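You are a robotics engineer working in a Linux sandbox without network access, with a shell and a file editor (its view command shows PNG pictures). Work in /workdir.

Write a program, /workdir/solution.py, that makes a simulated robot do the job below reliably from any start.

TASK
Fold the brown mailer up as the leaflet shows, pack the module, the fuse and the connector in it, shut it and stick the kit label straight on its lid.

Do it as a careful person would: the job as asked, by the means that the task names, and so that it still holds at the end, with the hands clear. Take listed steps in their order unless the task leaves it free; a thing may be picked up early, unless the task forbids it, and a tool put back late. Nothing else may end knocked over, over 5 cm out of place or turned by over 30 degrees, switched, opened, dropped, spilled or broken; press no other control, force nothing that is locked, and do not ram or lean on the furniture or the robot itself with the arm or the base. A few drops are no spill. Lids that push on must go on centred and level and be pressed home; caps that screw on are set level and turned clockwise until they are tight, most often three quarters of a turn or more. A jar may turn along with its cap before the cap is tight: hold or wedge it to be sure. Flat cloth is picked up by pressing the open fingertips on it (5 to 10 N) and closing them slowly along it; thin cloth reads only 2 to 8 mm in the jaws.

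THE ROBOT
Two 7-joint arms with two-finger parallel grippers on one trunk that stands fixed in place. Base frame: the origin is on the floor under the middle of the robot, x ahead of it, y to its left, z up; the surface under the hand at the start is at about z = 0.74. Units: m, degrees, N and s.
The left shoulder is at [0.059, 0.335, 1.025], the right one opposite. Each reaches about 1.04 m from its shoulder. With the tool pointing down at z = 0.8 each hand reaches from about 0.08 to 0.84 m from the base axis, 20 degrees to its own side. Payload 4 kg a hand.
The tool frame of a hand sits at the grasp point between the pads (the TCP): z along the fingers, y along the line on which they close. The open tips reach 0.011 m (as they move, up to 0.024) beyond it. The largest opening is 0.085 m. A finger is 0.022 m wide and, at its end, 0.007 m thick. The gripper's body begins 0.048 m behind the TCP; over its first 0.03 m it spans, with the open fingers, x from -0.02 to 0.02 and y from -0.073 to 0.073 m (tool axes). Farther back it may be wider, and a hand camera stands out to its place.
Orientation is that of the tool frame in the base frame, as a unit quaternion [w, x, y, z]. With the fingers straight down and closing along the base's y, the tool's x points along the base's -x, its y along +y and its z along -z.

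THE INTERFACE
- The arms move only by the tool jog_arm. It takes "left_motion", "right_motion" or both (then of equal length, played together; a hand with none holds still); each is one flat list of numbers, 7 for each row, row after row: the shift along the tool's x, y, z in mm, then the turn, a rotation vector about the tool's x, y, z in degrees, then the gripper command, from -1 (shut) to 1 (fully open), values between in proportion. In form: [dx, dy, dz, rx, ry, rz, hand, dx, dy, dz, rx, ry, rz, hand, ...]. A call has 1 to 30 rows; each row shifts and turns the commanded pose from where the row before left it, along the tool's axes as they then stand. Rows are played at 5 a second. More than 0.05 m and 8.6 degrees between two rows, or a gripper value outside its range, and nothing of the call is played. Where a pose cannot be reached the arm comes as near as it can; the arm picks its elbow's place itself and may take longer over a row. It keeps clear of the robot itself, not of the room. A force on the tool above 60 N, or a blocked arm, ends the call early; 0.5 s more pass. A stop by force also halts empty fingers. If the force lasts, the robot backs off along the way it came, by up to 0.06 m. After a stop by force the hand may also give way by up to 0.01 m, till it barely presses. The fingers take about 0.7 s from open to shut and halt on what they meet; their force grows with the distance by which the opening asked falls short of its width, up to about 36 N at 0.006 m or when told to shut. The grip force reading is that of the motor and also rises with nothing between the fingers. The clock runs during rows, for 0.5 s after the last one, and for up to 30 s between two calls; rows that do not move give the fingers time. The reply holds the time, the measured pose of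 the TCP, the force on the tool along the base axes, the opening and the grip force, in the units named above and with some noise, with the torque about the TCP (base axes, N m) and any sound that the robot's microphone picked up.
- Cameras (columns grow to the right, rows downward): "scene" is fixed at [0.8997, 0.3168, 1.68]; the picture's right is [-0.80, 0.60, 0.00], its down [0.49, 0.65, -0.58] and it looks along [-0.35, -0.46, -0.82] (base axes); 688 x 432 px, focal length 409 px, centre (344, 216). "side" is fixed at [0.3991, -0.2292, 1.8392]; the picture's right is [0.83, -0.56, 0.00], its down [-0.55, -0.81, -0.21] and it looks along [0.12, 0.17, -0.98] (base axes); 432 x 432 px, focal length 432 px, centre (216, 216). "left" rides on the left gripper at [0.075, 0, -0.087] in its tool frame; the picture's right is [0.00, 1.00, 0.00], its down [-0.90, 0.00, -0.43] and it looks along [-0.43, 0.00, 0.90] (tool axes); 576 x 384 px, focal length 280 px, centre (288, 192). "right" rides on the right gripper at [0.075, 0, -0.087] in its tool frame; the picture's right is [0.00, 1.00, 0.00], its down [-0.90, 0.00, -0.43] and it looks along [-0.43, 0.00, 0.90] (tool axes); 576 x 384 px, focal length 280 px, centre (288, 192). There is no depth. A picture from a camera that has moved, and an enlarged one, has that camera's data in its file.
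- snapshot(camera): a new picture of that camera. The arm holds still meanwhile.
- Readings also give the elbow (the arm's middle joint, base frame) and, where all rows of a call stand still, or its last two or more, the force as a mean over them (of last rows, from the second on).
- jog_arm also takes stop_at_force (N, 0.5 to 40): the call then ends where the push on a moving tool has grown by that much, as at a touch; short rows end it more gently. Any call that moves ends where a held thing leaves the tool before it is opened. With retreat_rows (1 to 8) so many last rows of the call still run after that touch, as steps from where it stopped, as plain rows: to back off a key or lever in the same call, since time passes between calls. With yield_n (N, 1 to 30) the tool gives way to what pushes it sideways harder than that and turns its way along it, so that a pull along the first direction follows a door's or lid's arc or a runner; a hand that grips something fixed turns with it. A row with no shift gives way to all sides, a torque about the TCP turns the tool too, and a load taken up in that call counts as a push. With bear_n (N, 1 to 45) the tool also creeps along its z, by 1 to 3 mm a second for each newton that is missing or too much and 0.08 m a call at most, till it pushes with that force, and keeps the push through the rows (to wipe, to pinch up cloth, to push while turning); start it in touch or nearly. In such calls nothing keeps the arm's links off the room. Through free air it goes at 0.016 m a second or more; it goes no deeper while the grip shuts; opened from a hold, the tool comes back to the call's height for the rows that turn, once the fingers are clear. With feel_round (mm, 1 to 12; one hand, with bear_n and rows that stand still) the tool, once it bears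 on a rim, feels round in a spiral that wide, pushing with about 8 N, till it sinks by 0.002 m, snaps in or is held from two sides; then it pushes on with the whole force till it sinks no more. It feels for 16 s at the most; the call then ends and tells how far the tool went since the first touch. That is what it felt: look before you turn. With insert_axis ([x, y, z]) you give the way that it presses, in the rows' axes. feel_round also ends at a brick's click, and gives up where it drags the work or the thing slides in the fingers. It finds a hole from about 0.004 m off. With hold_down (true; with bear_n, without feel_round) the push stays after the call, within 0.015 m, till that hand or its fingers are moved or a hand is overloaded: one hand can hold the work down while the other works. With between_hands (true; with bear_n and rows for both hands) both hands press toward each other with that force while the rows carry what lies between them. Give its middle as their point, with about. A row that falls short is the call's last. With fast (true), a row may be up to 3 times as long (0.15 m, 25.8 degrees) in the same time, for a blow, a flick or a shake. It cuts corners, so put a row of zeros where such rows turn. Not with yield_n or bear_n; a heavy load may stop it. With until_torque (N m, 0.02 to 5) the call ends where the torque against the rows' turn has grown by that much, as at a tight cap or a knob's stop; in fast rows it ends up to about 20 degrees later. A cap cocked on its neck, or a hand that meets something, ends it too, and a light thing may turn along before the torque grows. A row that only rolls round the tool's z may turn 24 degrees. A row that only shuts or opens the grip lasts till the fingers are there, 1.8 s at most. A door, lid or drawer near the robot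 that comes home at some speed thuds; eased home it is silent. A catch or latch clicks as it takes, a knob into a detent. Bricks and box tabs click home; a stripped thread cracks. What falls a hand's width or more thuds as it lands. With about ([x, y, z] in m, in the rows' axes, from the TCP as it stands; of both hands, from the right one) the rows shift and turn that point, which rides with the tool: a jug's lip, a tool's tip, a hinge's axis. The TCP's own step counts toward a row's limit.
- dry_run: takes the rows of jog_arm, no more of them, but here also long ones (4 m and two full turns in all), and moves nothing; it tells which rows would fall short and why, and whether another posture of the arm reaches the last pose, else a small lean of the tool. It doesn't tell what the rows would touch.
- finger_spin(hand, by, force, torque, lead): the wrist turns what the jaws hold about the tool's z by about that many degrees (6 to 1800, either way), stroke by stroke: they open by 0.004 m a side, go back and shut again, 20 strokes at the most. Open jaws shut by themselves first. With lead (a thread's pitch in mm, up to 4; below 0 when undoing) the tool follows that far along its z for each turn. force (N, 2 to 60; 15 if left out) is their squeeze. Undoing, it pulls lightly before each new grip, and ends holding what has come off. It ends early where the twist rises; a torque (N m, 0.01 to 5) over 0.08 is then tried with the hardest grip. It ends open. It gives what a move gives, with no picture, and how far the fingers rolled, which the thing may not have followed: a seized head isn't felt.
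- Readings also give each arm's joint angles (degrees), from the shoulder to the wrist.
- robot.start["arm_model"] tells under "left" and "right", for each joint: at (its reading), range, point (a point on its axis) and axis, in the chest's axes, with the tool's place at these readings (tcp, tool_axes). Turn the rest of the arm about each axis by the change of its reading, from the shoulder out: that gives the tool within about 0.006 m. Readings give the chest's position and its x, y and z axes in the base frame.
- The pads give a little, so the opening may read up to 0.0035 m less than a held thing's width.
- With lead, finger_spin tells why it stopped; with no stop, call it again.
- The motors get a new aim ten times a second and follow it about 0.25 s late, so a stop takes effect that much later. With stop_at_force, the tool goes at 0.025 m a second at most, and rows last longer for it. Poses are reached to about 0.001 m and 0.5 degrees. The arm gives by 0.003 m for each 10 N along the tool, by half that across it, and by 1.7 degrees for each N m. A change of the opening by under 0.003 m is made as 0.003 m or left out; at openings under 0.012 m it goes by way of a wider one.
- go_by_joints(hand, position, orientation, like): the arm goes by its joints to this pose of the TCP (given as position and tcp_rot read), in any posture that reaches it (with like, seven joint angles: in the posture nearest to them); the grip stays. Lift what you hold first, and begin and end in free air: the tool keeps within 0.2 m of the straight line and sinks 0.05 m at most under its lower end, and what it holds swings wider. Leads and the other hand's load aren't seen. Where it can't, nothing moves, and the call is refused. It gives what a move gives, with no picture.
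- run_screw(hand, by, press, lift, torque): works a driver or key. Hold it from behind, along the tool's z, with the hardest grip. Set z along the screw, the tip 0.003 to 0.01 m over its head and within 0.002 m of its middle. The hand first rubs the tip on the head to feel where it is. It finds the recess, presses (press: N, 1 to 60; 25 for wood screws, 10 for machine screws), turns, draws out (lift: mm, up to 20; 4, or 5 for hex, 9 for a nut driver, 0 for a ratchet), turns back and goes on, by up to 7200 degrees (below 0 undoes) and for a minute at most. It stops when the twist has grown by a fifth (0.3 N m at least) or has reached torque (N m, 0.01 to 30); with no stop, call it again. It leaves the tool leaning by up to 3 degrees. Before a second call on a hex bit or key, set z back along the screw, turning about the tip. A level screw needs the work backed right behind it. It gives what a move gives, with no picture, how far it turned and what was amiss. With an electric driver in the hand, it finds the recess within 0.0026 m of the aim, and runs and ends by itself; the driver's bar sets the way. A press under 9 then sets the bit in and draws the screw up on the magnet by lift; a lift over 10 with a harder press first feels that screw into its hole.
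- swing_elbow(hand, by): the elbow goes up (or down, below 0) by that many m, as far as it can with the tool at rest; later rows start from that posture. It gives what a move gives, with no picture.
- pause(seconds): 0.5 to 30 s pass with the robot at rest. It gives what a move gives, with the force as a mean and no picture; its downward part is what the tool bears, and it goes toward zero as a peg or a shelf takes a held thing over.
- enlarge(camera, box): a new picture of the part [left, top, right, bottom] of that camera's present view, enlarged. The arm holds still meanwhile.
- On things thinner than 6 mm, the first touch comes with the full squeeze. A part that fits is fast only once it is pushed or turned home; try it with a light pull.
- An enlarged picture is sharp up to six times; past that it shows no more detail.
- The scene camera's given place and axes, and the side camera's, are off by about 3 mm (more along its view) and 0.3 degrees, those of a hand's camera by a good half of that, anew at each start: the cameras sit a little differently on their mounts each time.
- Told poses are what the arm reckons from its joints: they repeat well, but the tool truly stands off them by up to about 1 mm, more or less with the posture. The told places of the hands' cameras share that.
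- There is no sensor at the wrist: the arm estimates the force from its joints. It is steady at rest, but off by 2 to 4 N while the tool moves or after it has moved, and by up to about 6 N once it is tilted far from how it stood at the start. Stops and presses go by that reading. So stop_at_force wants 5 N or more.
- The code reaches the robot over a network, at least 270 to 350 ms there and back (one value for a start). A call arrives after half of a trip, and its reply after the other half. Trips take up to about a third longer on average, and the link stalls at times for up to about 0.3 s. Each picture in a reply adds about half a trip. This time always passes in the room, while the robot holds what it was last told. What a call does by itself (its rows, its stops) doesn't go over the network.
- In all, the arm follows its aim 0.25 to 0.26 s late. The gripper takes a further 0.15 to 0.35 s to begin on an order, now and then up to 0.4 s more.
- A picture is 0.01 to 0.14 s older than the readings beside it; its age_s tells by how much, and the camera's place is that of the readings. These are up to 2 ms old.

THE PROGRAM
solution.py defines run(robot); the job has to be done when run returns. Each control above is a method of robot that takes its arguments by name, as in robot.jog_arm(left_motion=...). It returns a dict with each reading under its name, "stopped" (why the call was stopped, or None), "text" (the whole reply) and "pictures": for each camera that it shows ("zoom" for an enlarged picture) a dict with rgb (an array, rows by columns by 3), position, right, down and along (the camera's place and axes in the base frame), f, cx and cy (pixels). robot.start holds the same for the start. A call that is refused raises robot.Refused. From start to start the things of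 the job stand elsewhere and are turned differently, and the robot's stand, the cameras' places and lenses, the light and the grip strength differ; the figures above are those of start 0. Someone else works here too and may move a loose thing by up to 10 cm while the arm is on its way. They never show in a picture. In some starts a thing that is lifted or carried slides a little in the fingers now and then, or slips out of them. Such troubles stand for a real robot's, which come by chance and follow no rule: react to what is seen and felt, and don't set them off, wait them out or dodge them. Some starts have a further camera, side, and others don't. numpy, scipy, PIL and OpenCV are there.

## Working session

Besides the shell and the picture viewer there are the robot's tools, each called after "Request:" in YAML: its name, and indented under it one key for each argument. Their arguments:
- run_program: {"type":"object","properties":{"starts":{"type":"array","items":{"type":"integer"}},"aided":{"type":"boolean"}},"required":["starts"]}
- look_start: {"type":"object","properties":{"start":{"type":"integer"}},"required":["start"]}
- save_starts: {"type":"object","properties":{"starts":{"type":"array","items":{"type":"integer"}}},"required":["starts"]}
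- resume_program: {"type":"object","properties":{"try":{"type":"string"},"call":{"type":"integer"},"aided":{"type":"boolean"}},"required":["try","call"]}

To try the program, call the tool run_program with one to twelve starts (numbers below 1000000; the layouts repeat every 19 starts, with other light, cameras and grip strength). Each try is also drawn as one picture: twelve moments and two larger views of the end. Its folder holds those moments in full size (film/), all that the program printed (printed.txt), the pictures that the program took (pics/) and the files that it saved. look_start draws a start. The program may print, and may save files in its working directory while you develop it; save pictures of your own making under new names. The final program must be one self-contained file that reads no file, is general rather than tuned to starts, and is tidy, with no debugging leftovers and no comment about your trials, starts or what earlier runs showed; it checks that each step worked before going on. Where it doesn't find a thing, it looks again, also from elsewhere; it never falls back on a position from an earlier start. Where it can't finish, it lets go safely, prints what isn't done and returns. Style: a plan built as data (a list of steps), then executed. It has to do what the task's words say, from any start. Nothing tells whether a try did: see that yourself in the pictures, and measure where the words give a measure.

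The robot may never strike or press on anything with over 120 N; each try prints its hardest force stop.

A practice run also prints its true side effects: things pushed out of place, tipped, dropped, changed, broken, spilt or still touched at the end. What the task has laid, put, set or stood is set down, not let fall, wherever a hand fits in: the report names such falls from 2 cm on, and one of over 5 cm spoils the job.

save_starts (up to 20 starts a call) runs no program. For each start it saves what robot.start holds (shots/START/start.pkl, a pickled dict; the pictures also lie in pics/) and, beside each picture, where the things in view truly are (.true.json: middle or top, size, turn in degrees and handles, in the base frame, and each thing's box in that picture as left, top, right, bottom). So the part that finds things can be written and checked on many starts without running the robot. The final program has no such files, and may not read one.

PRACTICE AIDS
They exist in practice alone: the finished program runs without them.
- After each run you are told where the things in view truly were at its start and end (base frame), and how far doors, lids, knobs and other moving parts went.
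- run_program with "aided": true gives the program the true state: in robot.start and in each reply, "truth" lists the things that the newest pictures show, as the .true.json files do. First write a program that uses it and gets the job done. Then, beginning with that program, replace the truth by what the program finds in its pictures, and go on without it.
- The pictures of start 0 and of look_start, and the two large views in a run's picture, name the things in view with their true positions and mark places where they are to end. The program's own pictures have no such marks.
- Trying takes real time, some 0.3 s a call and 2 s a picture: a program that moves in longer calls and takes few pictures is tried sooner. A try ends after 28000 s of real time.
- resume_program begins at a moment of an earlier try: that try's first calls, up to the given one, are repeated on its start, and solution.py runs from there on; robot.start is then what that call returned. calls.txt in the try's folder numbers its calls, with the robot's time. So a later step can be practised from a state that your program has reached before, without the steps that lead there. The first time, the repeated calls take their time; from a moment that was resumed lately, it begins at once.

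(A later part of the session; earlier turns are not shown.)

```bash
cd /workdir && cat src/80_plan.py src/90_run.py src/95_dev.py
```

```text
# ---------------------------------------------------------------- the plan

PLAN = [
    ("find the mailer, the parts and the label", Job.survey),
    ("bring the blank within reach", Job.draw_near),
    ("make room to work", Job.clear_way),
    ("lay the blank sideways", Job.lay_sideways),
    ("raise the back wall", Job.raise_back),
    ("raise the front wall", Job.raise_front),
    ("turn the lid towards the robot", Job.turn_to_robot),
    ("fold in the first two ears", Job.fold_ears, 1),
    ("fold in the other two ears", Job.fold_ears, -1),
    ("raise the first side wall", Job.raise_side, -1),
    ("raise the other side wall", Job.raise_side, 1),
    ("roll in the first side wall", Job.lock_side, 1, 2),
    ("roll in the other side wall", Job.lock_side, -1, 4),
    ("pack the module", Job.pack, "module", 0),
    ("pack the fuse", Job.pack, "fuse", -53),
    ("pack the connector", Job.pack, "connector", 53),
    ("fold the lid's first wing", Job.fold_wing, 1),
    ("fold the lid's other wing", Job.fold_wing, -1),
    ("fold the flap", Job.fold_flap),
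    ("shut the lid", Job.shut_lid),
    ("lay the label on the lid", Job.lay_label),
    ("press the label down", Job.press_label),
]
TRIES = 4


def carry_out(job, text, step, *arguments):
    """Try a step a few times, getting the hands clear after each failure."""
    for attempt in range(1, TRIES + 1):
        try:
            step(job, *arguments)
            return True
        except Trouble as trouble:
            print(f"Trying to {text}: {trouble}.")
            job.recover(for_good=attempt == TRIES)
    return False


def run(robot):
    job = Job(robot)
    for done, step in enumerate(PLAN):
        if not carry_out(job, *step):
            print("Not done: " + "; ".join(text for text, *_ in PLAN[done:]) + ".")
            return
    print("The mailer is folded, packed, shut and labelled.")


TR=lambda *a,**k:None
import pickle, time, traceback, os, glob
class Spy:
    def __init__(s,r):
        s.r=r; s.Refused=r.Refused; s.n=0; s.T={}; s.f=open('log.txt','w'); s.start=r.start; s.t=0; s.note(r.start); s.fresh={}
    def note(s,r):
        s.fresh={t['name']:t for t in r.get('truth',[]) or []}; s.T.update(s.fresh); s.t=r.get('time_s',s.t)
    def log(s,*a): print(*a,file=s.f,flush=True)
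    def __getattr__(s,k):
        def f(**kw):
            r=getattr(s.r,k)(**kw); s.n+=1
            if k in('snapshot','enlarge'): s.note(r)
            else:
                s.t=r.get('time_s',s.t)
                if r.get('stopped'): s.log(f'  #{s.n} STOP',r['stopped'][:110])
                if 'left_elbow' in r:
                    L={}
                    for h in HANDS:
                        q=Rotation.from_quat(np.roll(r[h+'_tcp_rot'],-1)).as_matrix(); p=1000*np.array(r[h+'_position']); w=p-308*q[:,2]; e=1000*np.array(r[h+'_elbow'])
                        L[h]=np.vstack([np.linspace(e,w,12),np.linspace(w,p-110*q[:,2],8)])
                        d=norm(np.maximum(0,np.c_[L[h][:,0]-90,abs(L[h][:,1])-150,L[h][:,2]-1150])).min()
                        if d<90: s.log(f'  #{s.n} NEAR trunk',h,round(d),e.round().tolist(),w.round().tolist())
                    d=norm(L['left'][:,None]-L['right'][None]).min()
                    if d<135: s.log(f'  #{s.n} NEAR arms',round(d))
                for h in HANDS:
                    J=np.array(r.get(h+'_joint angles',[0]*7))
                    if k=='go_by_joints' and h==kw['hand'] or abs(J[[0,2,4,6]]).max()>168 or abs(J[0])>120: s.log(f'  #{s.n} JOINTS',k,h,J.round().astype(int).tolist())
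                if r.get('heard'): s.log(f'  #{s.n} heard',r['heard'])
                if k=='swing_elbow': s.log(f'  #{s.n} swing',kw['hand'],np.round(100*np.array(r[kw['hand']+'_elbow'])).astype(int).tolist())
                for key in r:
                    if 'out of reach' in key: s.log(f'  #{s.n}',key[:11],r[key],'elbows',r['left_elbow'],r['right_elbow'],'at',r['left_position'],r['right_position'])
            return r
        return f
def short(k): return k[0].upper() if k in('back','lid','front') else 'T' if k=='flap' else ''.join(w[0] for w in k[0].split())+'+-'[k[1]<0]
def truth_of(T,k):
    n={'back':'back wall','front':'front wall','lid':'lid','flap':'tuck flap'}.get(k) or ('right ' if k[1]>0 else 'left ')+{'outer':'outer wall','strip':'wall top','inner':'inner wall','wing':'lid wing'}.get(k[0],k[0])
    return T.get('brown mailer '+n,{}).get('now')
def run(robot):
    spy=Spy(robot); first=0
    if 'arm_model' not in robot.start or robot.start.get('time_s',0)>1 or RESUME:
        st=pickle.load(open('/workdir/shots/0/start.pkl','rb')); spy.start={**st,**robot.pause(seconds=0.5)}
    job=Job(spy); arms=job.arms
    if RESUME:
        d=pickle.load(open('/workdir/runs/'+RESUME,'rb')); first=d['i']; spy.n=d['n']+1
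        job.sight.state,job.sight.loose=d['state'],d['loose']; job.sight.parts={k:Frame(*v) for k,v in d['parts'].items()}
        arms.clicks=0 if first<12 else 2 if first==12 else 4; job.label=Frame(*d['label']); job.side=d['side']; arms.aim={h:Pose(*p) if norm(p[0]-arms.measured(h).at)<15 else arms.measured(h) for h,p in d['aim'].items()}; job.__dict__.update(d['more'])
        job.room=Room.__new__(Room); job.room.__dict__.update(arms=arms,sight=job.sight,points=level_grid(740),distance=d['distance'].astype(float)); job.sight.edge=d['edge']
    def save(i):
        if job.room is None: return
        S=job.sight; pickle.dump(dict(i=i,n=spy.n,state=S.state,loose=S.loose,parts={k:(v.origin,v.yaw) for k,v in S.parts.items()},label=(job.label.origin,job.label.yaw),side=job.side,aim={h:tuple(p) for h,p in arms.aim.items()},edge=job.sight.edge,distance=job.room.distance.astype(np.int16),more={k:v for k,v in job.__dict__.items() if k not in('arms','sight','room','label','side')}),open(f'state{i}.pkl','wb'))
    upd=Sight.update; pend={}
    snap0=Sight.snap
    def snap(self,h):
        v=snap0(self,h); pend.update(spy.fresh); return v
    def update(self,views,expected=None):
        before=dict(self.state); loose=list(self.loose); t=time.time()
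        try: upd(self,views,expected)
        finally:
            s=self.state; m=pend.get('brown mailer'); f=lambda v:'?' if v is None else f'{v:.0f}'
            pickle.dump((before,loose,expected,s,dict(pend)),open(f'fit{spy.n}.pkl','wb'))
            e='' if not m else f"err {s['x']-1000*m['centre'][0]:.1f} {s['y']-1000*m['centre'][1]:.1f} {wrap(s['yaw']-m['yaw']):.1f}"+(f" TILT {m['tilt']}" if m['tilt'] else '')
            spy.log(f"  #{spy.n} {''.join(v.hand[0] for v in views)} ({s['x']:.0f},{s['y']:.0f},{s['yaw']:.0f}) {e} mis {1000*self.misfit(s,views):.0f}",*[f"{short(k)}{f(s.get(k))}/{f(truth_of(pend,k))}" for k in sorted({*self.loose,*(expected or {})},key=str)]); pend.clear()
    Sight.update=update; Sight.snap=snap
    fl0=Sight.fit_label
    def fl(self,*a):
        c=fl0(self,*a); spy.log(f'  #{spy.n} label fit',np.round(c,1).tolist()); return c
    Sight.fit_label=fl
    pk0=Job.pick
    def pk(self,name):
        r=pk0(self,name); spy.log(f'  #{spy.n} picked',name,r,self.sight.parts[name].origin[:2].round().tolist(),round(self.arms.gap(r[0]),1)); return r
    Job.pick=pk
    def lg(tag,h): spy.log(f'  #{spy.n} {tag} {h} lag',np.round(arms.lag(h),1).tolist(),'F',np.round(arms.read(h,'force')).tolist(),'gap',round(arms.gap(h),1))
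    job.lg=lg; job.log=spy.log
    def tr(tag,*keys,cam=None):
        T={}
        for c in (cam or ('scene',)):
            r=spy.snapshot(camera=c); T.update(spy.fresh)
        m=T.get('brown mailer'); f=lambda v:'?' if v is None else f'{v:.0f}'
        spy.log(f'  #{spy.n} {tag}',*[f'{short(k)}{f(truth_of(T,k))}' for k in keys],m and (np.round(1000*np.array(m['centre'][:2])).tolist(),round(m['yaw']),m['tilt']),*[f"{h[0]}F{np.round(job.sight.frame().axes.T@arms.read(h,'force')).astype(int).tolist()}e{np.round(job.sight.frame().axes.T@arms.lag(h)).astype(int).tolist()}g{arms.gap(h):.1f}".replace(' ','') for h in HANDS])
    global TR; TR=tr
    if 'EXP' in globals(): return EXP(job)
    for i,(text,action,*args) in enumerate(PLAN):
        if i<first or i>LAST: continue
        job.__dict__.pop('lg'); job.__dict__.pop('log'); save(i); job.lg=lg; job.log=spy.log
        spy.log(f'== {i} {text} #{spy.n} t={spy.t:.0f}',*[np.round(100*arms.read(h,'elbow')).astype(int).tolist() for h in HANDS])
        for attempt in range(TRIES):
            try: action(job,*args); break
            except Trouble as e:
                spy.log(f'  #{spy.n} TROUBLE',e,[f.name for f in traceback.extract_tb(e.__traceback__)][1:]); print(i,'trouble:',e)
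                if attempt==TRIES-1: return
                job.recover(False)
        if i==0: spy.log('  parts',{k:v.origin[:2].round().tolist() for k,v in job.sight.parts.items()},'edge',job.sight.edge)
    job.__dict__.pop('lg'); job.__dict__.pop('log'); save(LAST+1); spy.log(f'== end #{spy.n} t={spy.t:.0f}')
```

```bash
cd /workdir && cat src/10_base.py src/15_blank.py src/20_arms.py
```

```text
"""Fold the mailer, pack the three parts, shut the lid and stick the kit label on it.

Lengths are in mm, angles in degrees. The mailer's frame has its origin under the middle
of its floor, x along its length, y from the front wall to the back wall, and z up.
"""
import re
from collections import namedtuple
from contextlib import suppress
from functools import partial
from itertools import product

import cv2
import numpy as np
from scipy import ndimage
from scipy.optimize import minimize
from scipy.spatial import KDTree
from scipy.spatial.transform import Rotation

X, Y, Z = np.eye(3)
HANDS = ("left", "right")
OTHER = {"left": "right", "right": "left"}
OUTWARD = {"left": 1, "right": -1}  # the sign of the base's y on each hand's side
OPEN = 85.0                         # the largest opening
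HIGH = 290.0                        # travel height of the grasp point over the table


class Trouble(Exception):
    """A step went wrong, and may be tried again."""


# ---------------------------------------------------------------- geometry

def sin(angle):
    return np.sin(np.radians(angle))


def cos(angle):
    return np.cos(np.radians(angle))


def wrap(angle, period=360):
    return (angle + period / 2) % period - period / 2


def norm(v):
    return np.linalg.norm(v, axis=-1)


def unit(v):
    return v / norm(v)[..., None]


def heading(v):
    return np.degrees(np.arctan2(v[..., 1], v[..., 0]))


def rotation(vector):
    return cv2.Rodrigues(np.radians(vector))[0]


def steps(start, end, size):
    """Values from after start up to end, at most size apart."""
    count = max(1, int(np.ceil(np.abs(np.subtract(end, start)).max() / size)))
    return np.linspace(start, end, count + 1)[1:]


def through(keys, size):
    """Values from the first key through all others, at most size apart."""
    keys = np.array(keys, float)
    return [keys[0]] + [k for a, b in zip(keys, keys[1:]) for k in steps(a, b, size)]


def lean(towards, angle, camera):
    """Tool axes with the wrist leaning from upright one way, and the camera on a given side."""
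    z = -towards * sin(angle) - Z * cos(angle)
    x = unit(camera - z * (camera @ z))
    return np.c_[x, np.cross(z, x), z]


def upright(axes):
    """The nearest tool axes that point straight down."""
    axis = np.cross(axes[:, 2], -Z)
    angle = np.degrees(np.arctan2(norm(axis), -axes[2, 2]))
    return rotation(axis / (norm(axis) + 1e-9) * angle) @ axes


def tip_reach(gap):
    """How far the fingertips stand beyond the grasp point at this opening."""
    return np.sqrt(57.15 ** 2 - (gap / 2 - 4.9) ** 2) - 32.84


class Pose(namedtuple("Pose", "at axes gap rows", defaults=[1])):
    """A place and turn of the grasp point, an opening, and the fewest rows to get there."""

    def shift(self, by):
        return self._replace(at=self.at + by)

    def back(self, distance):
        return self.shift(-distance * self.axes[:, 2])

    def grip(self, gap):
        return self._replace(gap=gap)

    def slow(self, rows):
        return self._replace(rows=rows)


class Frame:
    """A level frame in which the fingertips' places are given; side -1 mirrors its x."""

    def __init__(self, origin, yaw, side=1):
        self.origin, self.yaw, self.side = np.array(origin, float), float(yaw), side
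        self.axes = rotation(Z * self.yaw) * [side, 1, 1]

    def to_base(self, points):
        return self.origin + np.asarray(points, float) @ self.axes.T

    def from_base(self, points):
        return (np.asarray(points, float) - self.origin) @ self.axes

    def shifted(self, by):
        return Frame(self.to_base(by), self.yaw, self.side)

    def tip(self, point, axes, gap=0.0, finger=None):
        """The pose with the point between the tips, or at the pad edge on the finger's side."""
        across = 0 if finger is None else np.sign(axes[:, 1] @ finger)
        offset = axes @ [0, across * gap / 2, tip_reach(gap)]
        return Pose(self.to_base(point - offset), self.axes @ axes * [1, self.side, 1], gap)

    def touch(self, point, push, axes):
        """The pose in which the shut fingertips touch a face at the point, pushing one way."""
        x, y, z = push @ axes
        depth = 7 * abs(x) + 6.3 * abs(y) + 4 * np.hypot(x, z)
        return self.tip(point - push * depth + 4 * axes[:, 2], axes)


# ---------------------------------------------------------------- the mailer's shape

CARD = 3.0  # its thickness
Panel = namedtuple("Panel", "parent outward hinge outline")
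EAR = np.array([(87.4, 59.3), (135, 59.3), (139, 62.5), (139, 96), (114, 110), (87.4, 111.5)])
PANELS = {  # the half of the flat blank with x over 0, in convex pieces
    "floor": Panel(None, X, 0, [(0, -56.5), (90.8, -56.5), (90.8, 56.5), (0, 56.5)]),
    "front": Panel("floor", -Y, 56.5, [(0, -56.5), (87.4, -56.5), (87.4, -113.6), (12, -113.6),
                                       (0, -101)]),
    "back": Panel("floor", Y, 56.5, [(0, 56.5), (87.4, 56.5), (87.4, 114.5), (0, 114.5)]),
    "lid": Panel("back", Y, 114.5, [(0, 114.5), (79.7, 114.5), (79.7, 224.2), (0, 224.2)]),
    "flap": Panel("lid", Y, 224.2, [(0, 224.2), (74.7, 224.2), (74.7, 252), (72.5, 262),
                                    (68, 268), (62, 272.5), (52, 274.3), (0, 274.3)]),
    "front ear": Panel("front", X, 87.4, EAR * [1, -1]),
    "back ear": Panel("back", X, 87.4, EAR),
    "wing": Panel("lid", X, 79.7, [(79.7, 116.5), (87, 118), (97, 123.5), (106, 132), (116, 144),
                                   (127.5, 163), (127.5, 200), (79.7, 216)]),
    "outer": Panel("floor", X, 90.8, [(90.8, -57.2), (148.9, -57.2), (148.9, 57.2), (90.8, 57.2)]),
    "strip": Panel("outer", X, 148.9, [(148.9, -53.7), (155.7, -53.4), (155.7, 53.4),
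                                       (148.9, 53.7)]),
    "inner": Panel("strip", X, 155.7, [(155.7, -53.4), (210.5, -50.5), (212, -30), (212, 30),
                                       (210.5, 50.5), (155.7, 53.4)]),
}
SPINE = ("front", "back", "lid", "flap")  # the panels that both halves share


def crease(name, side):
    return name if name in SPINE else (name, side)


def folded(name, angles):
    """The turn and the shift that take a panel from the flat blank to its folded place."""
    parent, outward, hinge, _ = PANELS[name]
    if parent is None:
        return np.eye(3), np.zeros(3)
    turn, shift = folded(parent, angles)
    own = rotation(np.array([outward[1], -outward[0], 0]) * angles.get(name, 0))
    pivot = outward * hinge + Z * CARD / 2
    return turn @ own, turn @ (pivot - own @ pivot) + shift


def on_panel(name, angles, out, across=0.0):
    """A point in a panel's middle plane, the way out from its crease, and its inner normal."""
    _, outward, hinge, _ = PANELS[name]
    turn, shift = folded(name, angles)
    flat = outward * (hinge + out) + across * (X + Y - abs(outward)) + Z * CARD / 2
    return turn @ flat + shift, turn @ outward, turn @ Z


def slab(outline, thickness):
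    return np.array([(x, y, z) for x, y in outline for z in (0, thickness)])


def pieces(creases):
    """The corners of each piece of card in the mailer's frame, for given crease angles."""
    found = []
    for side in (1, -1):
        angles = {name: creases.get(crease(name, side), 0) for name in PANELS}
        for name, panel in PANELS.items():
            turn, shift = folded(name, angles)
            found.append((slab(panel.outline, CARD) @ turn.T + shift) * [side, 1, 1])
    return found



# ---------------------------------------------------------------- the arms

class Arms:
    """Moves both hands, and keeps track of the poses that they were told."""

    def __init__(self, robot):
        self.robot = robot
        self.readings = robot.start
        self.table = 740.0
        self.clicks = 0
        self.aim = {hand: self.measured(hand) for hand in HANDS}
        chest = np.array(robot.start["chest axes"]), np.array(robot.start["chest position"])
        self.shoulder = {}
        for hand in HANDS:
            model = robot.start["arm_model"][hand]
            joints = 1000 * (np.array(model["point"][1::2] + [model["tcp"]]) @ chest[0] + chest[1])
            self.shoulder[hand] = joints[0]
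            self.links = norm(np.diff(joints, axis=0))

    def call(self, control, **arguments):
        try:
            self.readings = getattr(self.robot, control)(**arguments)
        except self.robot.Refused as refusal:
            raise Trouble(str(refusal)) from refusal
        self.clicks += str(self.readings.get("heard")).count("click")

    def read(self, hand, name):
        return np.array(self.readings[f"{hand}_{name}"], float)

    def gap(self, hand):
        return 1000 * float(self.read(hand, "finger_gap"))

    def measured(self, hand):
        axes = Rotation.from_quat(np.roll(self.read(hand, "tcp_rot"), -1)).as_matrix()
        return Pose(1000 * self.read(hand, "position"), axes, min(self.gap(hand), OPEN))

    def lag(self, hand):
        """How far the hand stands from its aim: the arm gives in proportion to its load."""
        return self.measured(hand).at - self.aim[hand].at

    def trim(self, hand):
        """In free air, count the hand's sag out of the moves to come."""
        self.aim[hand] = self.measured(hand).grip(self.aim[hand].gap)

    def wait(self, seconds):
        self.call("pause", seconds=seconds)

    def split(self, hand, path, stride):
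        rows, last = [], self.aim[hand]
        for pose in path:
            turn = Rotation.from_matrix(last.axes.T @ pose.axes).as_rotvec(degrees=True)
            count = int(np.ceil(max(pose.rows, norm(pose.at - last.at) / stride, norm(turn) / 8.2)))
            rows += [Pose(last.at + (pose.at - last.at) * k, last.axes @ rotation(turn * k),
                          pose.gap) for k in np.arange(1, count + 1) / count]
            last = pose
        return rows

    def encode(self, hand, rows):
        numbers = []
        for last, pose in zip([self.aim[hand]] + rows, rows):
            turn = Rotation.from_matrix(last.axes.T @ pose.axes).as_rotvec(degrees=True)
            grip = np.clip(2 * pose.gap / OPEN - 1, -1, 1)
            numbers += [*((pose.at - last.at) @ last.axes), *turn, grip]
        return [float(n) for n in numbers]

    def move(self, paths, stride=30):
        """Play a list of poses for one hand or both. A hand with none keeps its push."""
        shortfalls = 0
        while any(paths.values()):
            rows = {hand: self.split(hand, path, stride) for hand, path in paths.items() if path}
            count = min(30, max(map(len, rows.values())))
            batch = {hand: (r + r[-1:] * count)[:count] for hand, r in rows.items()}
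            self.call("jog_arm", **{f"{hand}_motion": self.encode(hand, r)
                                    for hand, r in batch.items()})
            stop = self.readings["stopped"]
            short = {hand: text for hand in rows for key, text in self.readings.items()
                     if key.startswith(hand) and "out of reach" in key}
            ended = re.findall(r"row (\d+)", " ".join([stop or "", *short.values()]))
            played = min(map(int, ended), default=count)
            self.aim.update({hand: r[played - 1] for hand, r in batch.items()})
            paths = {hand: r[played:] for hand, r in rows.items()}
            for hand in HANDS if stop else short:
                if stop:
                    paths[hand] = [self.aim[hand]] + paths.get(hand, [])
                self.trim(hand)
            if stop and "left the tool" not in stop:  # the steps check their own holds
                raise Trouble(stop)
            for hand in short:
                shortfalls += 1
                if shortfalls > 5:
                    raise Trouble(f"the {hand} hand can't reach its pose")
                self.lift_elbow(hand, 5, 30)

    def swing(self, hand, wrist):
        """The ways up and outward in which the elbow can stand off the line to this wrist."""
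        along = unit(wrist - self.shoulder[hand])
        top = unit(Z - along * along[..., 2:])
        return along, top, np.cross(top, along) * OUTWARD[hand]

    def lift_elbow(self, hand, inward, outward):
        """Bring up an elbow that has wandered, so that it stays clear of trunk and other arm."""
        _, top, side = self.swing(hand, self.aim[hand].back(self.links[2]).at)
        elbow = 1000 * self.read(hand, "elbow") - self.shoulder[hand]
        if not -inward < heading(np.array([elbow @ top, elbow @ side])) < outward:
            self.call("swing_elbow", hand=hand, by=0.3)

    def unwind(self, hand):
        """Change posture if the shoulder's joints have wound up towards their ends."""
        if abs(self.read(hand, "joint angles")[[0, 2]]).max() > 80:
            self.call("go_by_joints", hand=hand, like=[0, 5, 0, 105, 0, 70, 0],
                      position=self.read(hand, "position").tolist(),
                      orientation=self.read(hand, "tcp_rot").tolist())
            self.trim(hand)

    def go(self, hand, *path):
        self.move({hand: list(path)})

    def settle(self, hand, pose, rounds=2, limit=14):
        """Aim past the arm's give, until the hand truly stands at the pose."""
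        for _ in range(rounds):
            extra = -self.lag(hand)
            self.go(hand, pose.shift(extra * min(1, limit / (norm(extra) + 1e-6))).slow(3))

    def press(self, hand, force):
        """Bring the downward push of a hand that already bears on something to this force."""
        bearing, give = self.read(hand, "force")[2], self.lag(hand)[2]
        if bearing < 5:
            raise Trouble(f"the {hand} hand found nothing to bear on")
        deeper = np.clip(give * (force / bearing - 1), -10, 16)
        self.go(hand, self.aim[hand].shift(-Z * deeper).slow(4))

    def above(self, hand, pose, height=HIGH):
        """Upright over a pose's wrist, drawn in towards the shoulder as the reach demands."""
        at, axes = np.r_[pose.back(150).at[:2], self.table + height], upright(pose.axes)
        way = np.linspace(at, np.r_[self.shoulder[hand][:2], at[2]], 80)[:30]
        return Pose(way[np.argmax(self.slack(hand, way, axes) > 5)], axes, pose.gap)

    def roll(self, hand, pose):
        """About how far the last joint stands from the middle of its range at this pose."""
        return wrap(heading(upright(pose.axes)[:, 0]) - heading(pose.at - self.shoulder[hand]))

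    def route(self, hand, goal):
        """Straight up to the goal's height, then across, turning the way that the wrist can."""
        aim = self.aim[hand]
        start = self.above(hand, aim, max(goal.at[2], aim.at[2]) - self.table)
        wrist = aim.back(self.links[2]).at
        forearm = heading(wrist - 1000 * self.read(hand, "elbow"))
        yaw = heading(start.axes[:, 0])
        turn = (self.roll(hand, goal) + heading(goal.at - self.shoulder[hand])
                - wrap(yaw - forearm) - forearm)
        count = int(max(abs(turn) / 8, norm(goal.at - start.at) / 45)) + 1
        tilt = Rotation.from_matrix(upright(goal.axes).T @ goal.axes).as_rotvec(degrees=True)
        return [start] + [Pose(start.at + (goal.at - start.at) * k,
                               rotation(Z * turn * k) @ start.axes @ rotation(tilt * k), goal.gap)
                          for k in np.arange(1, count + 1) / count]

    def travel(self, goals):
        self.move({hand: self.route(hand, goal) for hand, goal in goals.items()}, 45)
        for hand in goals:
            self.lift_elbow(hand, 15, 40)

    def approach(self, hand, *path):
        """Travel to over the first pose, then follow the poses through free air."""
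        self.travel({hand: self.above(hand, path[0])})
        self.go(hand, *path, path[-1])
        self.lift_elbow(hand, 15, 180)
        self.trim(hand)

    def withdraw(self, hand, distance, gap=None):
        """Ease off what the hand bears on, open it if asked, and back out along its fingers."""
        eased = self.measured(hand).shift(Z).grip(self.aim[hand].gap)
        loose = eased.grip(eased.gap if gap is None else gap)
        self.go(hand, eased.slow(3), loose.slow(5), loose.back(distance))

    def viewpoint(self, hand, target, camera=X, distance=HIGH):
        """A pose that points at the target, as upright as the arm's reach allows."""
        home = unit((self.shoulder[hand] - target) * [1, 1, 0])
        poses = [Pose(target, lean(home, angle, camera), OPEN).back(distance / cos(angle))
                 for angle in sorted(range(-25, 41, 5), key=abs)]
        return max(poses, key=lambda pose: min(12, self.slack(hand, pose.at, pose.axes)))

    def resting(self, hand):
        at = np.array([380, 380 * OUTWARD[hand], self.table + HIGH])
        return Pose(at, lean(X, 0, X), self.aim[hand].gap)

    def slack(self, hand, at, axes):
        """Degrees that the elbow and the wrist have to spare, for any number of places."""
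        upper, fore, tool = self.links
        wrist = at - tool * axes[:, 2]
        span, (along, top, outward) = norm(wrist - self.shoulder[hand]), self.swing(hand, wrist)
        bend = np.degrees(np.arccos(np.clip((span ** 2 - upper ** 2 - fore ** 2)
                                            / (2 * upper * fore), -1, 1)))
        ahead = np.clip((span ** 2 + fore ** 2 - upper ** 2) / (2 * span * fore), -1, 1)[..., None]
        forearms = [along * ahead - (top * cos(a) + outward * sin(a)) * np.sqrt(1 - ahead ** 2)
                    for a in range(-30, 61, 15)]
        kink = np.degrees(np.arccos(np.clip((forearms @ axes[:, 2]).max(0), -1, 1)))
        return np.minimum.reduce([145 - bend, bend - 12, 117 - kink])
```

```bash
cd /workdir && cat src/30_sight.py src/50_poses.py
```

```text
# ---------------------------------------------------------------- sight

PARTS = {"module": (76, 42, 18), "fuse": (78, 22, 20), "connector": (68, 28, 22)}
LABEL = np.array([90, 70])
GRIP = np.array([22, -24, 0])  # where the fingertips take it
FEEDER = 75  # the height at which the label lies on it
CELL = 5     # the grain of maps of the table
CORNER = np.array([50, -800])


def level_grid(height):
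    x, y = np.meshgrid(np.arange(200) * CELL, np.arange(320) * CELL, indexing="ij")
    return np.dstack([x + CORNER[0], y + CORNER[1], np.full(x.shape, height)])


def disc(size):
    return cv2.getStructuringElement(cv2.MORPH_ELLIPSE, (size, size))


def opened(mask, size):
    return cv2.morphologyEx(mask.astype(np.uint8), cv2.MORPH_OPEN, disc(size))


class View:
    """A picture of a hand's camera, sorted into blue table, brown card and other things."""

    def __init__(self, hand, picture):
        self.hand = hand
        self.at = 1000 * np.array(picture["position"])
        self.axes = np.c_[picture["right"], picture["down"], picture["along"]]
        self.f, self.centre = picture["f"], np.array([picture["cx"], picture["cy"]]) - 0.5
        rgb = cv2.GaussianBlur(np.float32(picture["rgb"]), (0, 0), 0.8) + 4
        red, blue = np.log(rgb[..., 0] / rgb[..., 1]), np.log(rgb[..., 2] / rgb[..., 1])
        lit = rgb[..., 1] > 40
        if lit.mean() < 0.1:
            raise Trouble("the table isn't in view")
        # Whatever the camera's colour cast, the table is the bluest of the big things.
        top = lit & (abs(blue - red - np.percentile((blue - red)[lit], 94)) < 0.1)
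        red, blue = red - np.median(red[top]), blue - np.median(blue[top])
        self.warmth, self.light = red - blue, rgb[..., 1] / np.median(rgb[..., 1][top])
        self.table = (self.light > 0.3) & (abs(red) < 0.13) & (abs(blue) < 0.11)
        self.card = (self.light > 0.3) & (self.warmth > 0.58) & (self.warmth < 1.15)
        self.other = opened(~self.table & ~self.card, 5)
        self.known = np.float32(cv2.dilate(self.other, disc(5)) == 0)
        self.brown = np.clip((self.warmth - 0.2) / 0.42, 0, 1) * self.known

    def mounted(self, state):
        """The camera's place and axes, corrected for how it truly sits on the hand."""
        offset = np.array([state[self.hand, axis] for axis in range(6)], float)
        return self.at + self.axes @ offset[:3], self.axes @ rotation(offset[3:] / 6)

    def project(self, points, state):
        at, axes = self.mounted(state)
        seen = (points - at) @ axes
        return self.centre + self.f * seen[..., :2] / np.maximum(seen[..., 2:], 20)

    def ground(self, pixels, height, state):
        """Where the rays through these pixels meet a level plane."""
        at, axes = self.mounted(state)
        rays = np.c_[(pixels - self.centre) / self.f, np.ones(len(pixels))] @ axes.T
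        return at + rays * (height - at[2]) / np.minimum(rays[:, 2:], -0.05)

    def sample(self, image, points, state, outside=0):
        pixels = np.float32(self.project(points, state))
        return cv2.remap(np.float32(image), pixels, None, cv2.INTER_LINEAR, borderValue=outside)

    def mismatch(self, solids, state, shrink):
        """Per pixel of the shrunk picture, the solids' outline less the card that is seen."""
        size = np.array(self.known.shape[::-1]) // shrink
        canvas = np.zeros(2 * size[::-1], np.uint8)
        for solid in solids:
            corners = (self.project(solid, state) + 0.5) * 2 / shrink - 0.5
            cv2.fillConvexPoly(canvas, cv2.convexHull(np.int32(16 * corners)), 255, shift=4)
        drawn, known, brown = (cv2.resize(image, size, interpolation=cv2.INTER_AREA)
                               for image in (canvas, self.known, self.brown))
        return drawn * known / 255 - brown, drawn


class Sight:
    """Keeps the mailer's place and crease angles, and the cameras' offsets, true to pictures."""

    PLACE = {"x": 50, "y": 50, "yaw": 30}
    MOUNTS = {(hand, axis): spread for hand in HANDS
              for axis, spread in enumerate([2, 2, 3, 1.2, 1.2, 1.2])}

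    def __init__(self, arms):
        self.arms = arms
        self.state = {"x": 0, "y": 0, "yaw": 0}
        self.state.update({key: 0 for key in self.MOUNTS})
        self.loose = []  # the creases that keep drifting, and are fitted at each look
        self.parts = {}
        self.edge = 0    # the x of the table's near edge

    def frame(self, side=1, state=None):
        state = state or self.state
        return Frame([state["x"], state["y"], self.arms.table], state["yaw"], side)

    def angles(self, side=1):
        return {name: self.state.get(crease(name, side), 0) for name in PANELS}

    def snap(self, hand):
        return View(hand, self.arms.robot.snapshot(camera=hand)["pictures"][hand])

    def compare(self, state, views, shrink):
        frame = self.frame(state=state)
        solids = [frame.to_base(piece) for piece in pieces(state)]
        return [view.mismatch(solids, state, shrink) for view in views]

    def residuals(self, state, views, shrink):
        return np.concatenate([cv2.GaussianBlur(wrong, (0, 0), 1.2).ravel()
                               for wrong, _ in self.compare(state, views, shrink)])

    def cost(self, state, views):
        return float(np.sum(self.residuals(state, views, 4) ** 2))

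    def refine(self, state, views, spread, shrinks):
        """Gauss-Newton from coarse to fine; spread tells how far each value may be off."""
        keys, prior = list(spread), np.array([state.get(key, 0) for key in spread], float)
        values, weight = prior.copy(), 4 / np.array(list(spread.values()))

        def at(values):
            return {**state, **dict(zip(keys, values))}

        for shrink in shrinks:
            nudges = np.diag([shrink * (0.4 if key == "yaw" else 1) for key in keys])
            errors = self.residuals(at(values), views, shrink)
            slopes = np.array([(self.residuals(at(values + nudge), views, shrink)
                                - self.residuals(at(values - nudge), views, shrink))
                               / (2 * nudge.sum()) for nudge in nudges])
            pull = (weight / shrink) ** 2
            values -= np.linalg.solve(slopes @ slopes.T + np.diag(pull),
                                      slopes @ errors + pull * (values - prior))
        return at(values)

    def search(self, state, views):
        """Try the mailer at every turn on the biggest patch of card."""
        patches = []
        for view in views:
            count, labels, stats, _ = cv2.connectedComponentsWithStats(opened(view.card, 7))
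            rim = cv2.dilate(np.uint8(view.table), disc(9)) > 0
            if count > 1:
                best = 1 + np.argmax(np.bincount(labels[rim], minlength=count)[1:])
                pixels = np.argwhere(labels == best)[::20, ::-1]
                patches.append(view.ground(pixels, self.arms.table + 10, state))
        if not patches:
            raise Trouble("the mailer isn't in view")
        middle, own = np.median(np.vstack(patches), axis=0), np.vstack(pieces(state)).mean(0)
        tries = []
        for yaw in range(0, 360, 30):
            x, y, _ = middle - rotation(Z * yaw) @ own
            start = {**state, "x": x, "y": y, "yaw": yaw}
            tries.append(self.refine(start, views, self.PLACE, [16] * 4 + [8] * 4))
        return min(tries, key=lambda tried: self.cost(tried, views))

    def misfit(self, state, views):
        """The share of the mailer's outline in the pictures that is off by over some pixels."""
        wrong = outline = 0
        for difference, drawn in self.compare(state, views, 2):
            near = cv2.dilate(drawn, disc(15)) > 0
            wrong += opened((abs(difference) > 0.6) & near, 3).sum()
            outline += (drawn > 0).sum()
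        return wrong / outline if outline > 500 else 1

    def update(self, views, expected=None):
        """Fit the mailer to new pictures, with the creases that are to be checked at any angle."""
        expected = expected or {}
        spread = {**self.PLACE, **dict.fromkeys(self.loose, 4), **dict.fromkeys(expected, 20)}

        def fit(start):
            return self.refine(start, views, spread, [8, 8, 4, 4, 4, 2, 2, 1, 1])

        def scan(start):
            for key in list(expected) * 2:
                start = min(({**start, key: angle} for angle in range(-70, 121, 10)),
                            key=lambda state: self.cost(state, views))
            return start

        def better(old, start, share=1):
            new = fit(start)
            near = norm(self.frame(state=new).origin - self.frame().origin) < 150
            clearly = self.cost(new, views) < share * self.cost(old, views) - 6
            return new if near and clearly else old

        hoped = {**self.state, **expected}
        best = fit(hoped)
        if expected and self.misfit(best, views) > 0.004:
            best = better(better(best, scan(self.state)), scan(hoped))
        if self.misfit(best, views) > 0.02:
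            best = better(best, self.search(best, views), 0.7)
        for _ in range(2 if expected else 0):
            best = better(best, scan(best))
        if self.misfit(best, views) > 0.06:
            raise Trouble("the mailer doesn't look as it should")
        self.state = best
        self.parts.update(self.find_parts(views))

    def ground(self, view):
        """The pixels that show the table or the mailer."""
        (_, mailer), = self.compare(self.state, [view], 1)
        return view.table | (view.card & (mailer > 0))

    def islands(self, view, mask, ground):
        """The patches of a mask that lie whole in the picture, with ground all round them."""
        _, labels, stats, _ = cv2.connectedComponentsWithStats(opened(mask, 4))
        for index in np.flatnonzero((stats[:, 4] > 120) & (stats[:, 4] < 20000)):
            patch = np.uint8(ndimage.binary_fill_holes(labels == index))
            ring = cv2.dilate(patch, disc(15)) > cv2.dilate(patch, disc(9))
            if ground[ring].mean() > 0.6 and patch.sum() == patch[2:-2, 2:-2].sum():
                points = view.ground(np.argwhere(patch)[:, ::-1], self.arms.table + 12, self.state)
                outline = cv2.convexHull(np.float32(points[:, :2]))
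                middle, size, turn = cv2.minAreaRect(outline)
                frame = Frame([*middle, self.arms.table], turn + 90 * (size[1] > size[0]))
                if patch.sum() > 0.8 * cv2.contourArea(cv2.convexHull(cv2.findNonZero(patch))):
                    yield frame, max(size), min(size), view.light[patch > 0]

    def find_parts(self, views):
        """The parts in these pictures by name, each as a frame with its x along the part."""
        found = []
        for view in views:
            ground, seen = self.ground(view), []
            for frame, length, width, _ in self.islands(view, view.warmth > 1.15, ground):
                if 45 < length < 85 and 18 < width < 45:
                    seen.append(("connector", frame))
            grey = ~view.table & ((view.warmth < 0.6) | (view.light < 0.3) | (view.light > 1.5))
            for frame, length, width, light in self.islands(view, grey, ground):
                dark = np.mean(light < 0.6 * np.percentile(light, 90)) if light.max() > 0.9 else 1
                if 62 < length < 98 and 35 < width < 62 and dark > 0.35:
                    seen.append(("module", frame))
                elif 55 < length < 95 and 16 < width < 38 and dark < 0.3:
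                    seen.append(("fuse", frame))
            found += [(norm(frame.origin - view.at), name, frame) for name, frame in seen]
        return {name: frame for _, name, frame in sorted(found, key=lambda one: -one[0])}

    def find_edge(self, views):
        points = level_grid(self.arms.table)
        blue = sum(view.sample(opened(view.table, 5), points, self.state) for view in views) > 0.5
        self.edge = np.median([points[row.argmax(), 0, 0] for row in blue.T if row.sum() > 40])

    def spot_label(self, views):
        """Roughly where the white label lies on its dark feeder, which is towards its y."""
        points, layers = level_grid(self.arms.table + FEEDER), []
        for view in views:
            pixels = np.argwhere(view.light >= 0)[:, ::-1]
            ahead = view.ground(pixels, self.arms.table, self.state)[:, 0].reshape(view.light.shape)
            light = np.where((view.light < 0.3) | (ahead < self.edge), np.nan, view.light)
            layers.append(view.sample(light.clip(0.6, 1.4), points, self.state, np.nan))
        mosaic = np.float32(np.ma.median(np.ma.masked_invalid(layers), axis=0).filled(1))
        patch = np.dstack(np.meshgrid(*[np.arange(-125, 126, CELL)] * 2, indexing="ij"))
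        best = 0.55, None
        for yaw in range(0, 360, 6):
            x, y = np.moveaxis(patch @ rotation(Z * yaw)[:2, :2], -1, 0)
            label = (abs(x) < LABEL[0] / 2) & (abs(y) < LABEL[1] / 2)
            feeder = (abs(x) < 58) & (abs(y - 53) < 53)
            template = np.float32(np.where(label, 1, -0.7 * feeder))
            score = cv2.matchTemplate(mosaic, template, cv2.TM_CCOEFF_NORMED)
            if score.max() > best[0]:
                i, j = np.add(np.unravel_index(score.argmax(), score.shape), len(patch) // 2)
                best = score.max(), Frame(points[i, j], yaw)
        return best[1]

    def fit_label(self, view, guess, held=False):
        """Lay the label's rim on the edges of its white; tell its x, y and yaw off the guess."""
        corners = np.array([(1, 1), (-1, 1), (-1, -1), (1, -1), (1, 1)]) * LABEL / 2
        rim = np.array([np.c_[np.linspace(a, b, 44)[2:-2], np.zeros(40)]
                        for a, b in zip(corners, corners[1:])]) - GRIP
        outward = np.array([Y, -X, -Y, X])[:, None]
        blank = cv2.morphologyEx(view.light, cv2.MORPH_CLOSE, disc(9)).clip(0.8, 1.8)

        def edges(change, band):
            x, y, yaw, roll, pitch = np.r_[change, 0, 0][:5]
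            turn = rotation(np.array([roll, pitch, 0])) @ rotation(Z * yaw)
            inner, outer = (view.sample(blank, guess.to_base(points), self.state, 1)
                            for points in [GRIP + [x, y, 0] + (rim + k * outward) @ turn.T
                                           for k in (-band, band)])
            return -np.mean(inner - outer)

        def fit(change):
            for band in (6, 3, 1.5, 1):
                simplex = change + band * np.r_[[np.zeros(len(change))], np.eye(len(change))]
                change = minimize(edges, change, (band,), "Nelder-Mead",
                                  options={"initial_simplex": simplex, "xatol": 0.05}).x
            return change

        tilts = [-10, -30] if held else []  # a held label droops
        best = min((fit(np.array([x, y, yaw, *tilts], float)) for x in (-6, 6) for y in (-6, 6)
                    for yaw in (-8, 8)), key=lambda change: edges(change, 1))
        if edges(best, 2) > -0.3:
            raise Trouble("the label isn't where it should be")
        return best[:3]

# ---------------------------------------------------------------- the hands' poses on the mailer

OWN = Frame([0, 0, 0], 0)  # gives poses in the mailer's own frame
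BACK, FRONT, SIDE = ("back", "lid", "flap"), ("front",), ("outer", "strip", "inner")
LENGTH = {"front": 57.1, "flap": 50.1, "inner": 54.8}
NOTCHES = {"ear": [(145.3, 68.5), (1, 1)], "wing": [(113, 121.4), (2.1, 1)]}  # place, way out
# For each ear: an angle behind that to which it springs, where it is pushed, and the hand's swing.
EARS = {"back ear": (-30, 76.5, -20), "front ear": (-46, -76.5, 0)}
GRASP = 6  # how far over its bottom the fingertips take a part


def carried(pose, frame):
    """A pose of the mailer's own frame, with the mailer at this frame."""
    return Pose(frame.to_base(pose.at), frame.axes @ pose.axes, pose.gap)


def in_notch(frame, notch, corner, camera, play=1.0):
    """Shut fingers bearing on the table, in a notch of the flat blank."""
    place, outward = np.array(NOTCHES[notch])
    return frame.tip(np.r_[(place + outward * play) * corner, -3], lean(X, 0, camera * Y))


def caging(holds):
    return [(hand, in_notch(OWN, *hold)) for hand, hold in holds.items()]


def on_floor(frame, x, y, towards, tilt, camera):
    """Shut fingers that hold the floor down."""
    return frame.touch(np.array([x, y, CARD]), -Z, lean(towards, tilt, camera))


def on_front(frame, wall=90, gap=0.0):
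    """Fingers astride the front wall, near the end opposite the frame's x."""
    point, _, _ = on_panel("front", {"front": wall}, 24, -55)
    return frame.tip(point, lean(-Y, 90 - wall, -X), gap)


def behind(frame, name, angles, out, across, axes, off=0.0):
    """Shut fingertips against the outer face of a panel."""
    point, _, normal = on_panel(name, angles, out, across)
    return frame.touch(point - normal * (CARD / 2 + off), normal, axes)


def at_ear(frame, angles, name, off=0.0):
    """Shut fingertips against an ear, the hand leaning out over the side wall."""
    _, across, swing = EARS[name]
    return behind(frame, name, angles, 42, across, rotation(Z * swing) @ lean(X, 45, -Y), off)


class Fork:
    """An open hand that works the free edge of a row of panels with its outer finger."""

    def __init__(self, frame, names, across):
        self.frame, self.names, self.across = frame, names, across
        self.outward = PANELS[names[0]].outward
        self.camera, self.gap = (-Y, 40) if names == SIDE else (-X, 50)

    def edge(self, angles):
        name = self.names[-1]
        point, _, normal = on_panel(name, dict(zip(self.names, angles)), LENGTH[name], self.across)
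        return point - normal * CARD / 2

    def at(self, point, tilt):
        return self.frame.tip(point, lean(self.outward, tilt, self.camera), self.gap, self.outward)

    def beside(self, off, height, tilt):
        """Off the edge of the flat panels."""
        return self.at(self.edge([]) + self.outward * off + Z * height, tilt)

    def rubbing(self, angles, push):
        """Pushing on the edge itself, which then rises with the pad."""
        slope = sum(angles)
        inward = self.outward * cos(slope) * push + Z * (1 + 0.4 * max(push, 0) * sin(slope))
        return self.at(self.edge(angles) - inward, 7)

    def under(self, *key):
        """Reaching under the edge; the key holds the creases' angles, a depth and a tilt."""
        *angles, depth, tilt = key
        slope = max(sum(angles), 90 - tilt)
        point = self.edge(angles) - depth * (self.outward * cos(slope) + Z * sin(slope))
        return self.at(np.maximum(point, [-np.inf, -np.inf, 4.5]), tilt)

    def sweep(self, *keys):
        return [self.under(*key) for key in through(keys, 4)]


def astride(frame, outer, strip, inner, out, tilt, gap=None, off=0.0):
    """One finger on the inner wall's outer face, the other just outside the outer wall."""
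    point, _, normal = on_panel("inner", dict(zip(SIDE, (outer, strip, inner))), out, -6)
    point = point - normal * (CARD / 2 + off)
    return frame.tip(point, lean(X, tilt, -Y), gap or (92.8 - point[0]) / cos(tilt), -X)


def on_wall(frame, height, gap, x=87.4, y=-6):
    """Upright fingers round a rolled side wall, or shut on its top."""
    return frame.tip(np.array([x, y, height]), lean(X, 0, -Y)).grip(gap)


def on_flap(frame, angles, out, slant, gap=0.0):
    """Fingers astride the flap, reaching down it at a slant as far as out from its crease."""
    point, along, _ = on_panel("flap", angles, out, 25 - slant / 2)
    return frame.tip(point, lean(along * cos(slant) + X * sin(slant), 90, X), gap)


def outside(name, lid, flap, out):
    """A point on the outer face of the lid or the flap, with the back wall upright."""
    point, _, normal = on_panel(name, {"back": 90, "lid": lid, "flap": flap}, out)
    return point - normal * CARD / 2, normal


def hooking(frame, lid, flap, out, tilt, off=0.0):
    """The front finger of an open hand on the flap, drawing the lid over by it."""
    point, normal = outside("flap", lid, flap, out)
    thickness = 6.3 * max(0, -normal @ (Y * cos(tilt) + Z * sin(tilt)))
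    return frame.tip(point - normal * (off + thickness), lean(-Y, tilt, X), 50, -Y)


def spanning(frame, lid, flap, out, short):
    """One finger on the flap and one on the lid, which sets the angle between the two."""
    front, _ = outside("flap", lid, flap, out)
    span = outside("lid", lid, flap, 109.7 - short)[0] - front
    return frame.tip(front, lean(-Y, heading(span[1:]), X), norm(span), -Y)


def on_lid(frame, lid, tilt, gap):
    """The rear finger of an open hand on the lid."""
    return frame.tip(outside("lid", lid, 0, 76.7)[0], lean(-Y, tilt, X), gap, Y)


def flat_hands(side):
    """The hand at the lid's end and the one at the front's, with the blank laid sideways."""
    return ("right", "left")[::side]


def side_hand(side):
    """The hand at this end of the mailer, once the lid is towards the robot."""
    return "left" if side > 0 else "right"


def wall_stances(side):
    """The poses that take up most room and reach in raising the back and the front wall."""
    frame, (lid_hand, front_hand) = Frame([0, 0, 0], 0, side), flat_hands(side)
    return [(front_hand, on_floor(frame, 0, -32, -Y, 50, -X)),
            (lid_hand, Fork(frame, BACK, 0).beside(8, 4.5, 38)),
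            (lid_hand, Fork(frame, BACK, 0).under(8, 20, 2, 22, 45)),
            (lid_hand, on_floor(frame, 60, 13, X, 20, -Y)),
            (front_hand, Fork(frame, FRONT, -28).beside(8, 4.5, 38)),
            (lid_hand, on_front(frame).shift(Z * 30))]


def tray_stances():
    """The poses that take up most room and reach in all the work after that."""
    stances = [("left", spanning(OWN, 72, 109, 26, 33)), ("left", spanning(OWN, 56, 114, 33, 36)),
               ("left", on_flap(OWN, {"back": 89, "lid": -15, "flap": 72}, 14, 35)),
               ("right", OWN.tip(np.array([-60, 25, 70]), lean(-X, 65, -Y), 14))]
    for side in (1, -1):
        frame = Frame([0, 0, 0], 0, side)
        stances += [(side_hand(side), pose) for pose in (
            Fork(frame, SIDE, -6).beside(12, 5, 45), frame.tip(Z * 260, lean(X, 0, -Y)),
            *(at_ear(frame, {"front": 90, "back": 80, name: angle}, name, 10).shift(frame.axes @ up)
              for name, (angle, _, _) in EARS.items() for up in ([0, 0, 0], [30, 0, 10])))]
    return stances


def on_part(part, tilt, gap=0.0):
    """Fingers round a part's long sides, leaning along it."""
    return part.tip(Z * (GRASP + 11 * abs(sin(tilt))), lean(X, tilt, X), gap)


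def at_corner(label, swing, tilt, gap=0.0, back=0.0, finger=None):
    """Nearly level fingers at a free corner of the label, or drawn back from it."""
    way = rotation(Z * swing) @ X
    axes = lean(way, tilt, np.cross(Z, way))
    return label.tip(GRIP + way * back, axes, gap, finger)


def peeling(label, hand, swing, tilt):
    """A hand's poses on the way in to the label, round its corner, and on the way up with it."""
    frame = Frame(label.origin, label.yaw, -OUTWARD[hand])
    way_in = [at_corner(frame, swing, angle, 24, back).shift(Z * up)
              for angle, back, up in ((35, 80, 120), (55, 80, 30), (tilt, 50, 0))]
    shut = at_corner(frame, swing, tilt)
    way_up = [shut.shift(frame.axes @ [0, -back, up]).slow(4)
              for back, up in ((2, 5), (5, 15), (10, 60), (10, 120))]
    return way_in, [at_corner(frame, swing, tilt, 24), shut], way_up


def dabbing(label, x, y):
    """Shut fingertips on the label."""
    return label.touch(np.array([x, y, 0]), -Z, lean(-X, 20, -X))


def nudged(label, x, y, yaw):
    """The label's frame, shifted and turned at its GRIP."""
    grip = label.to_base(GRIP + [x, y, 0])
    return Frame(grip, label.yaw + label.side * yaw, label.side).shifted(-GRIP)
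```

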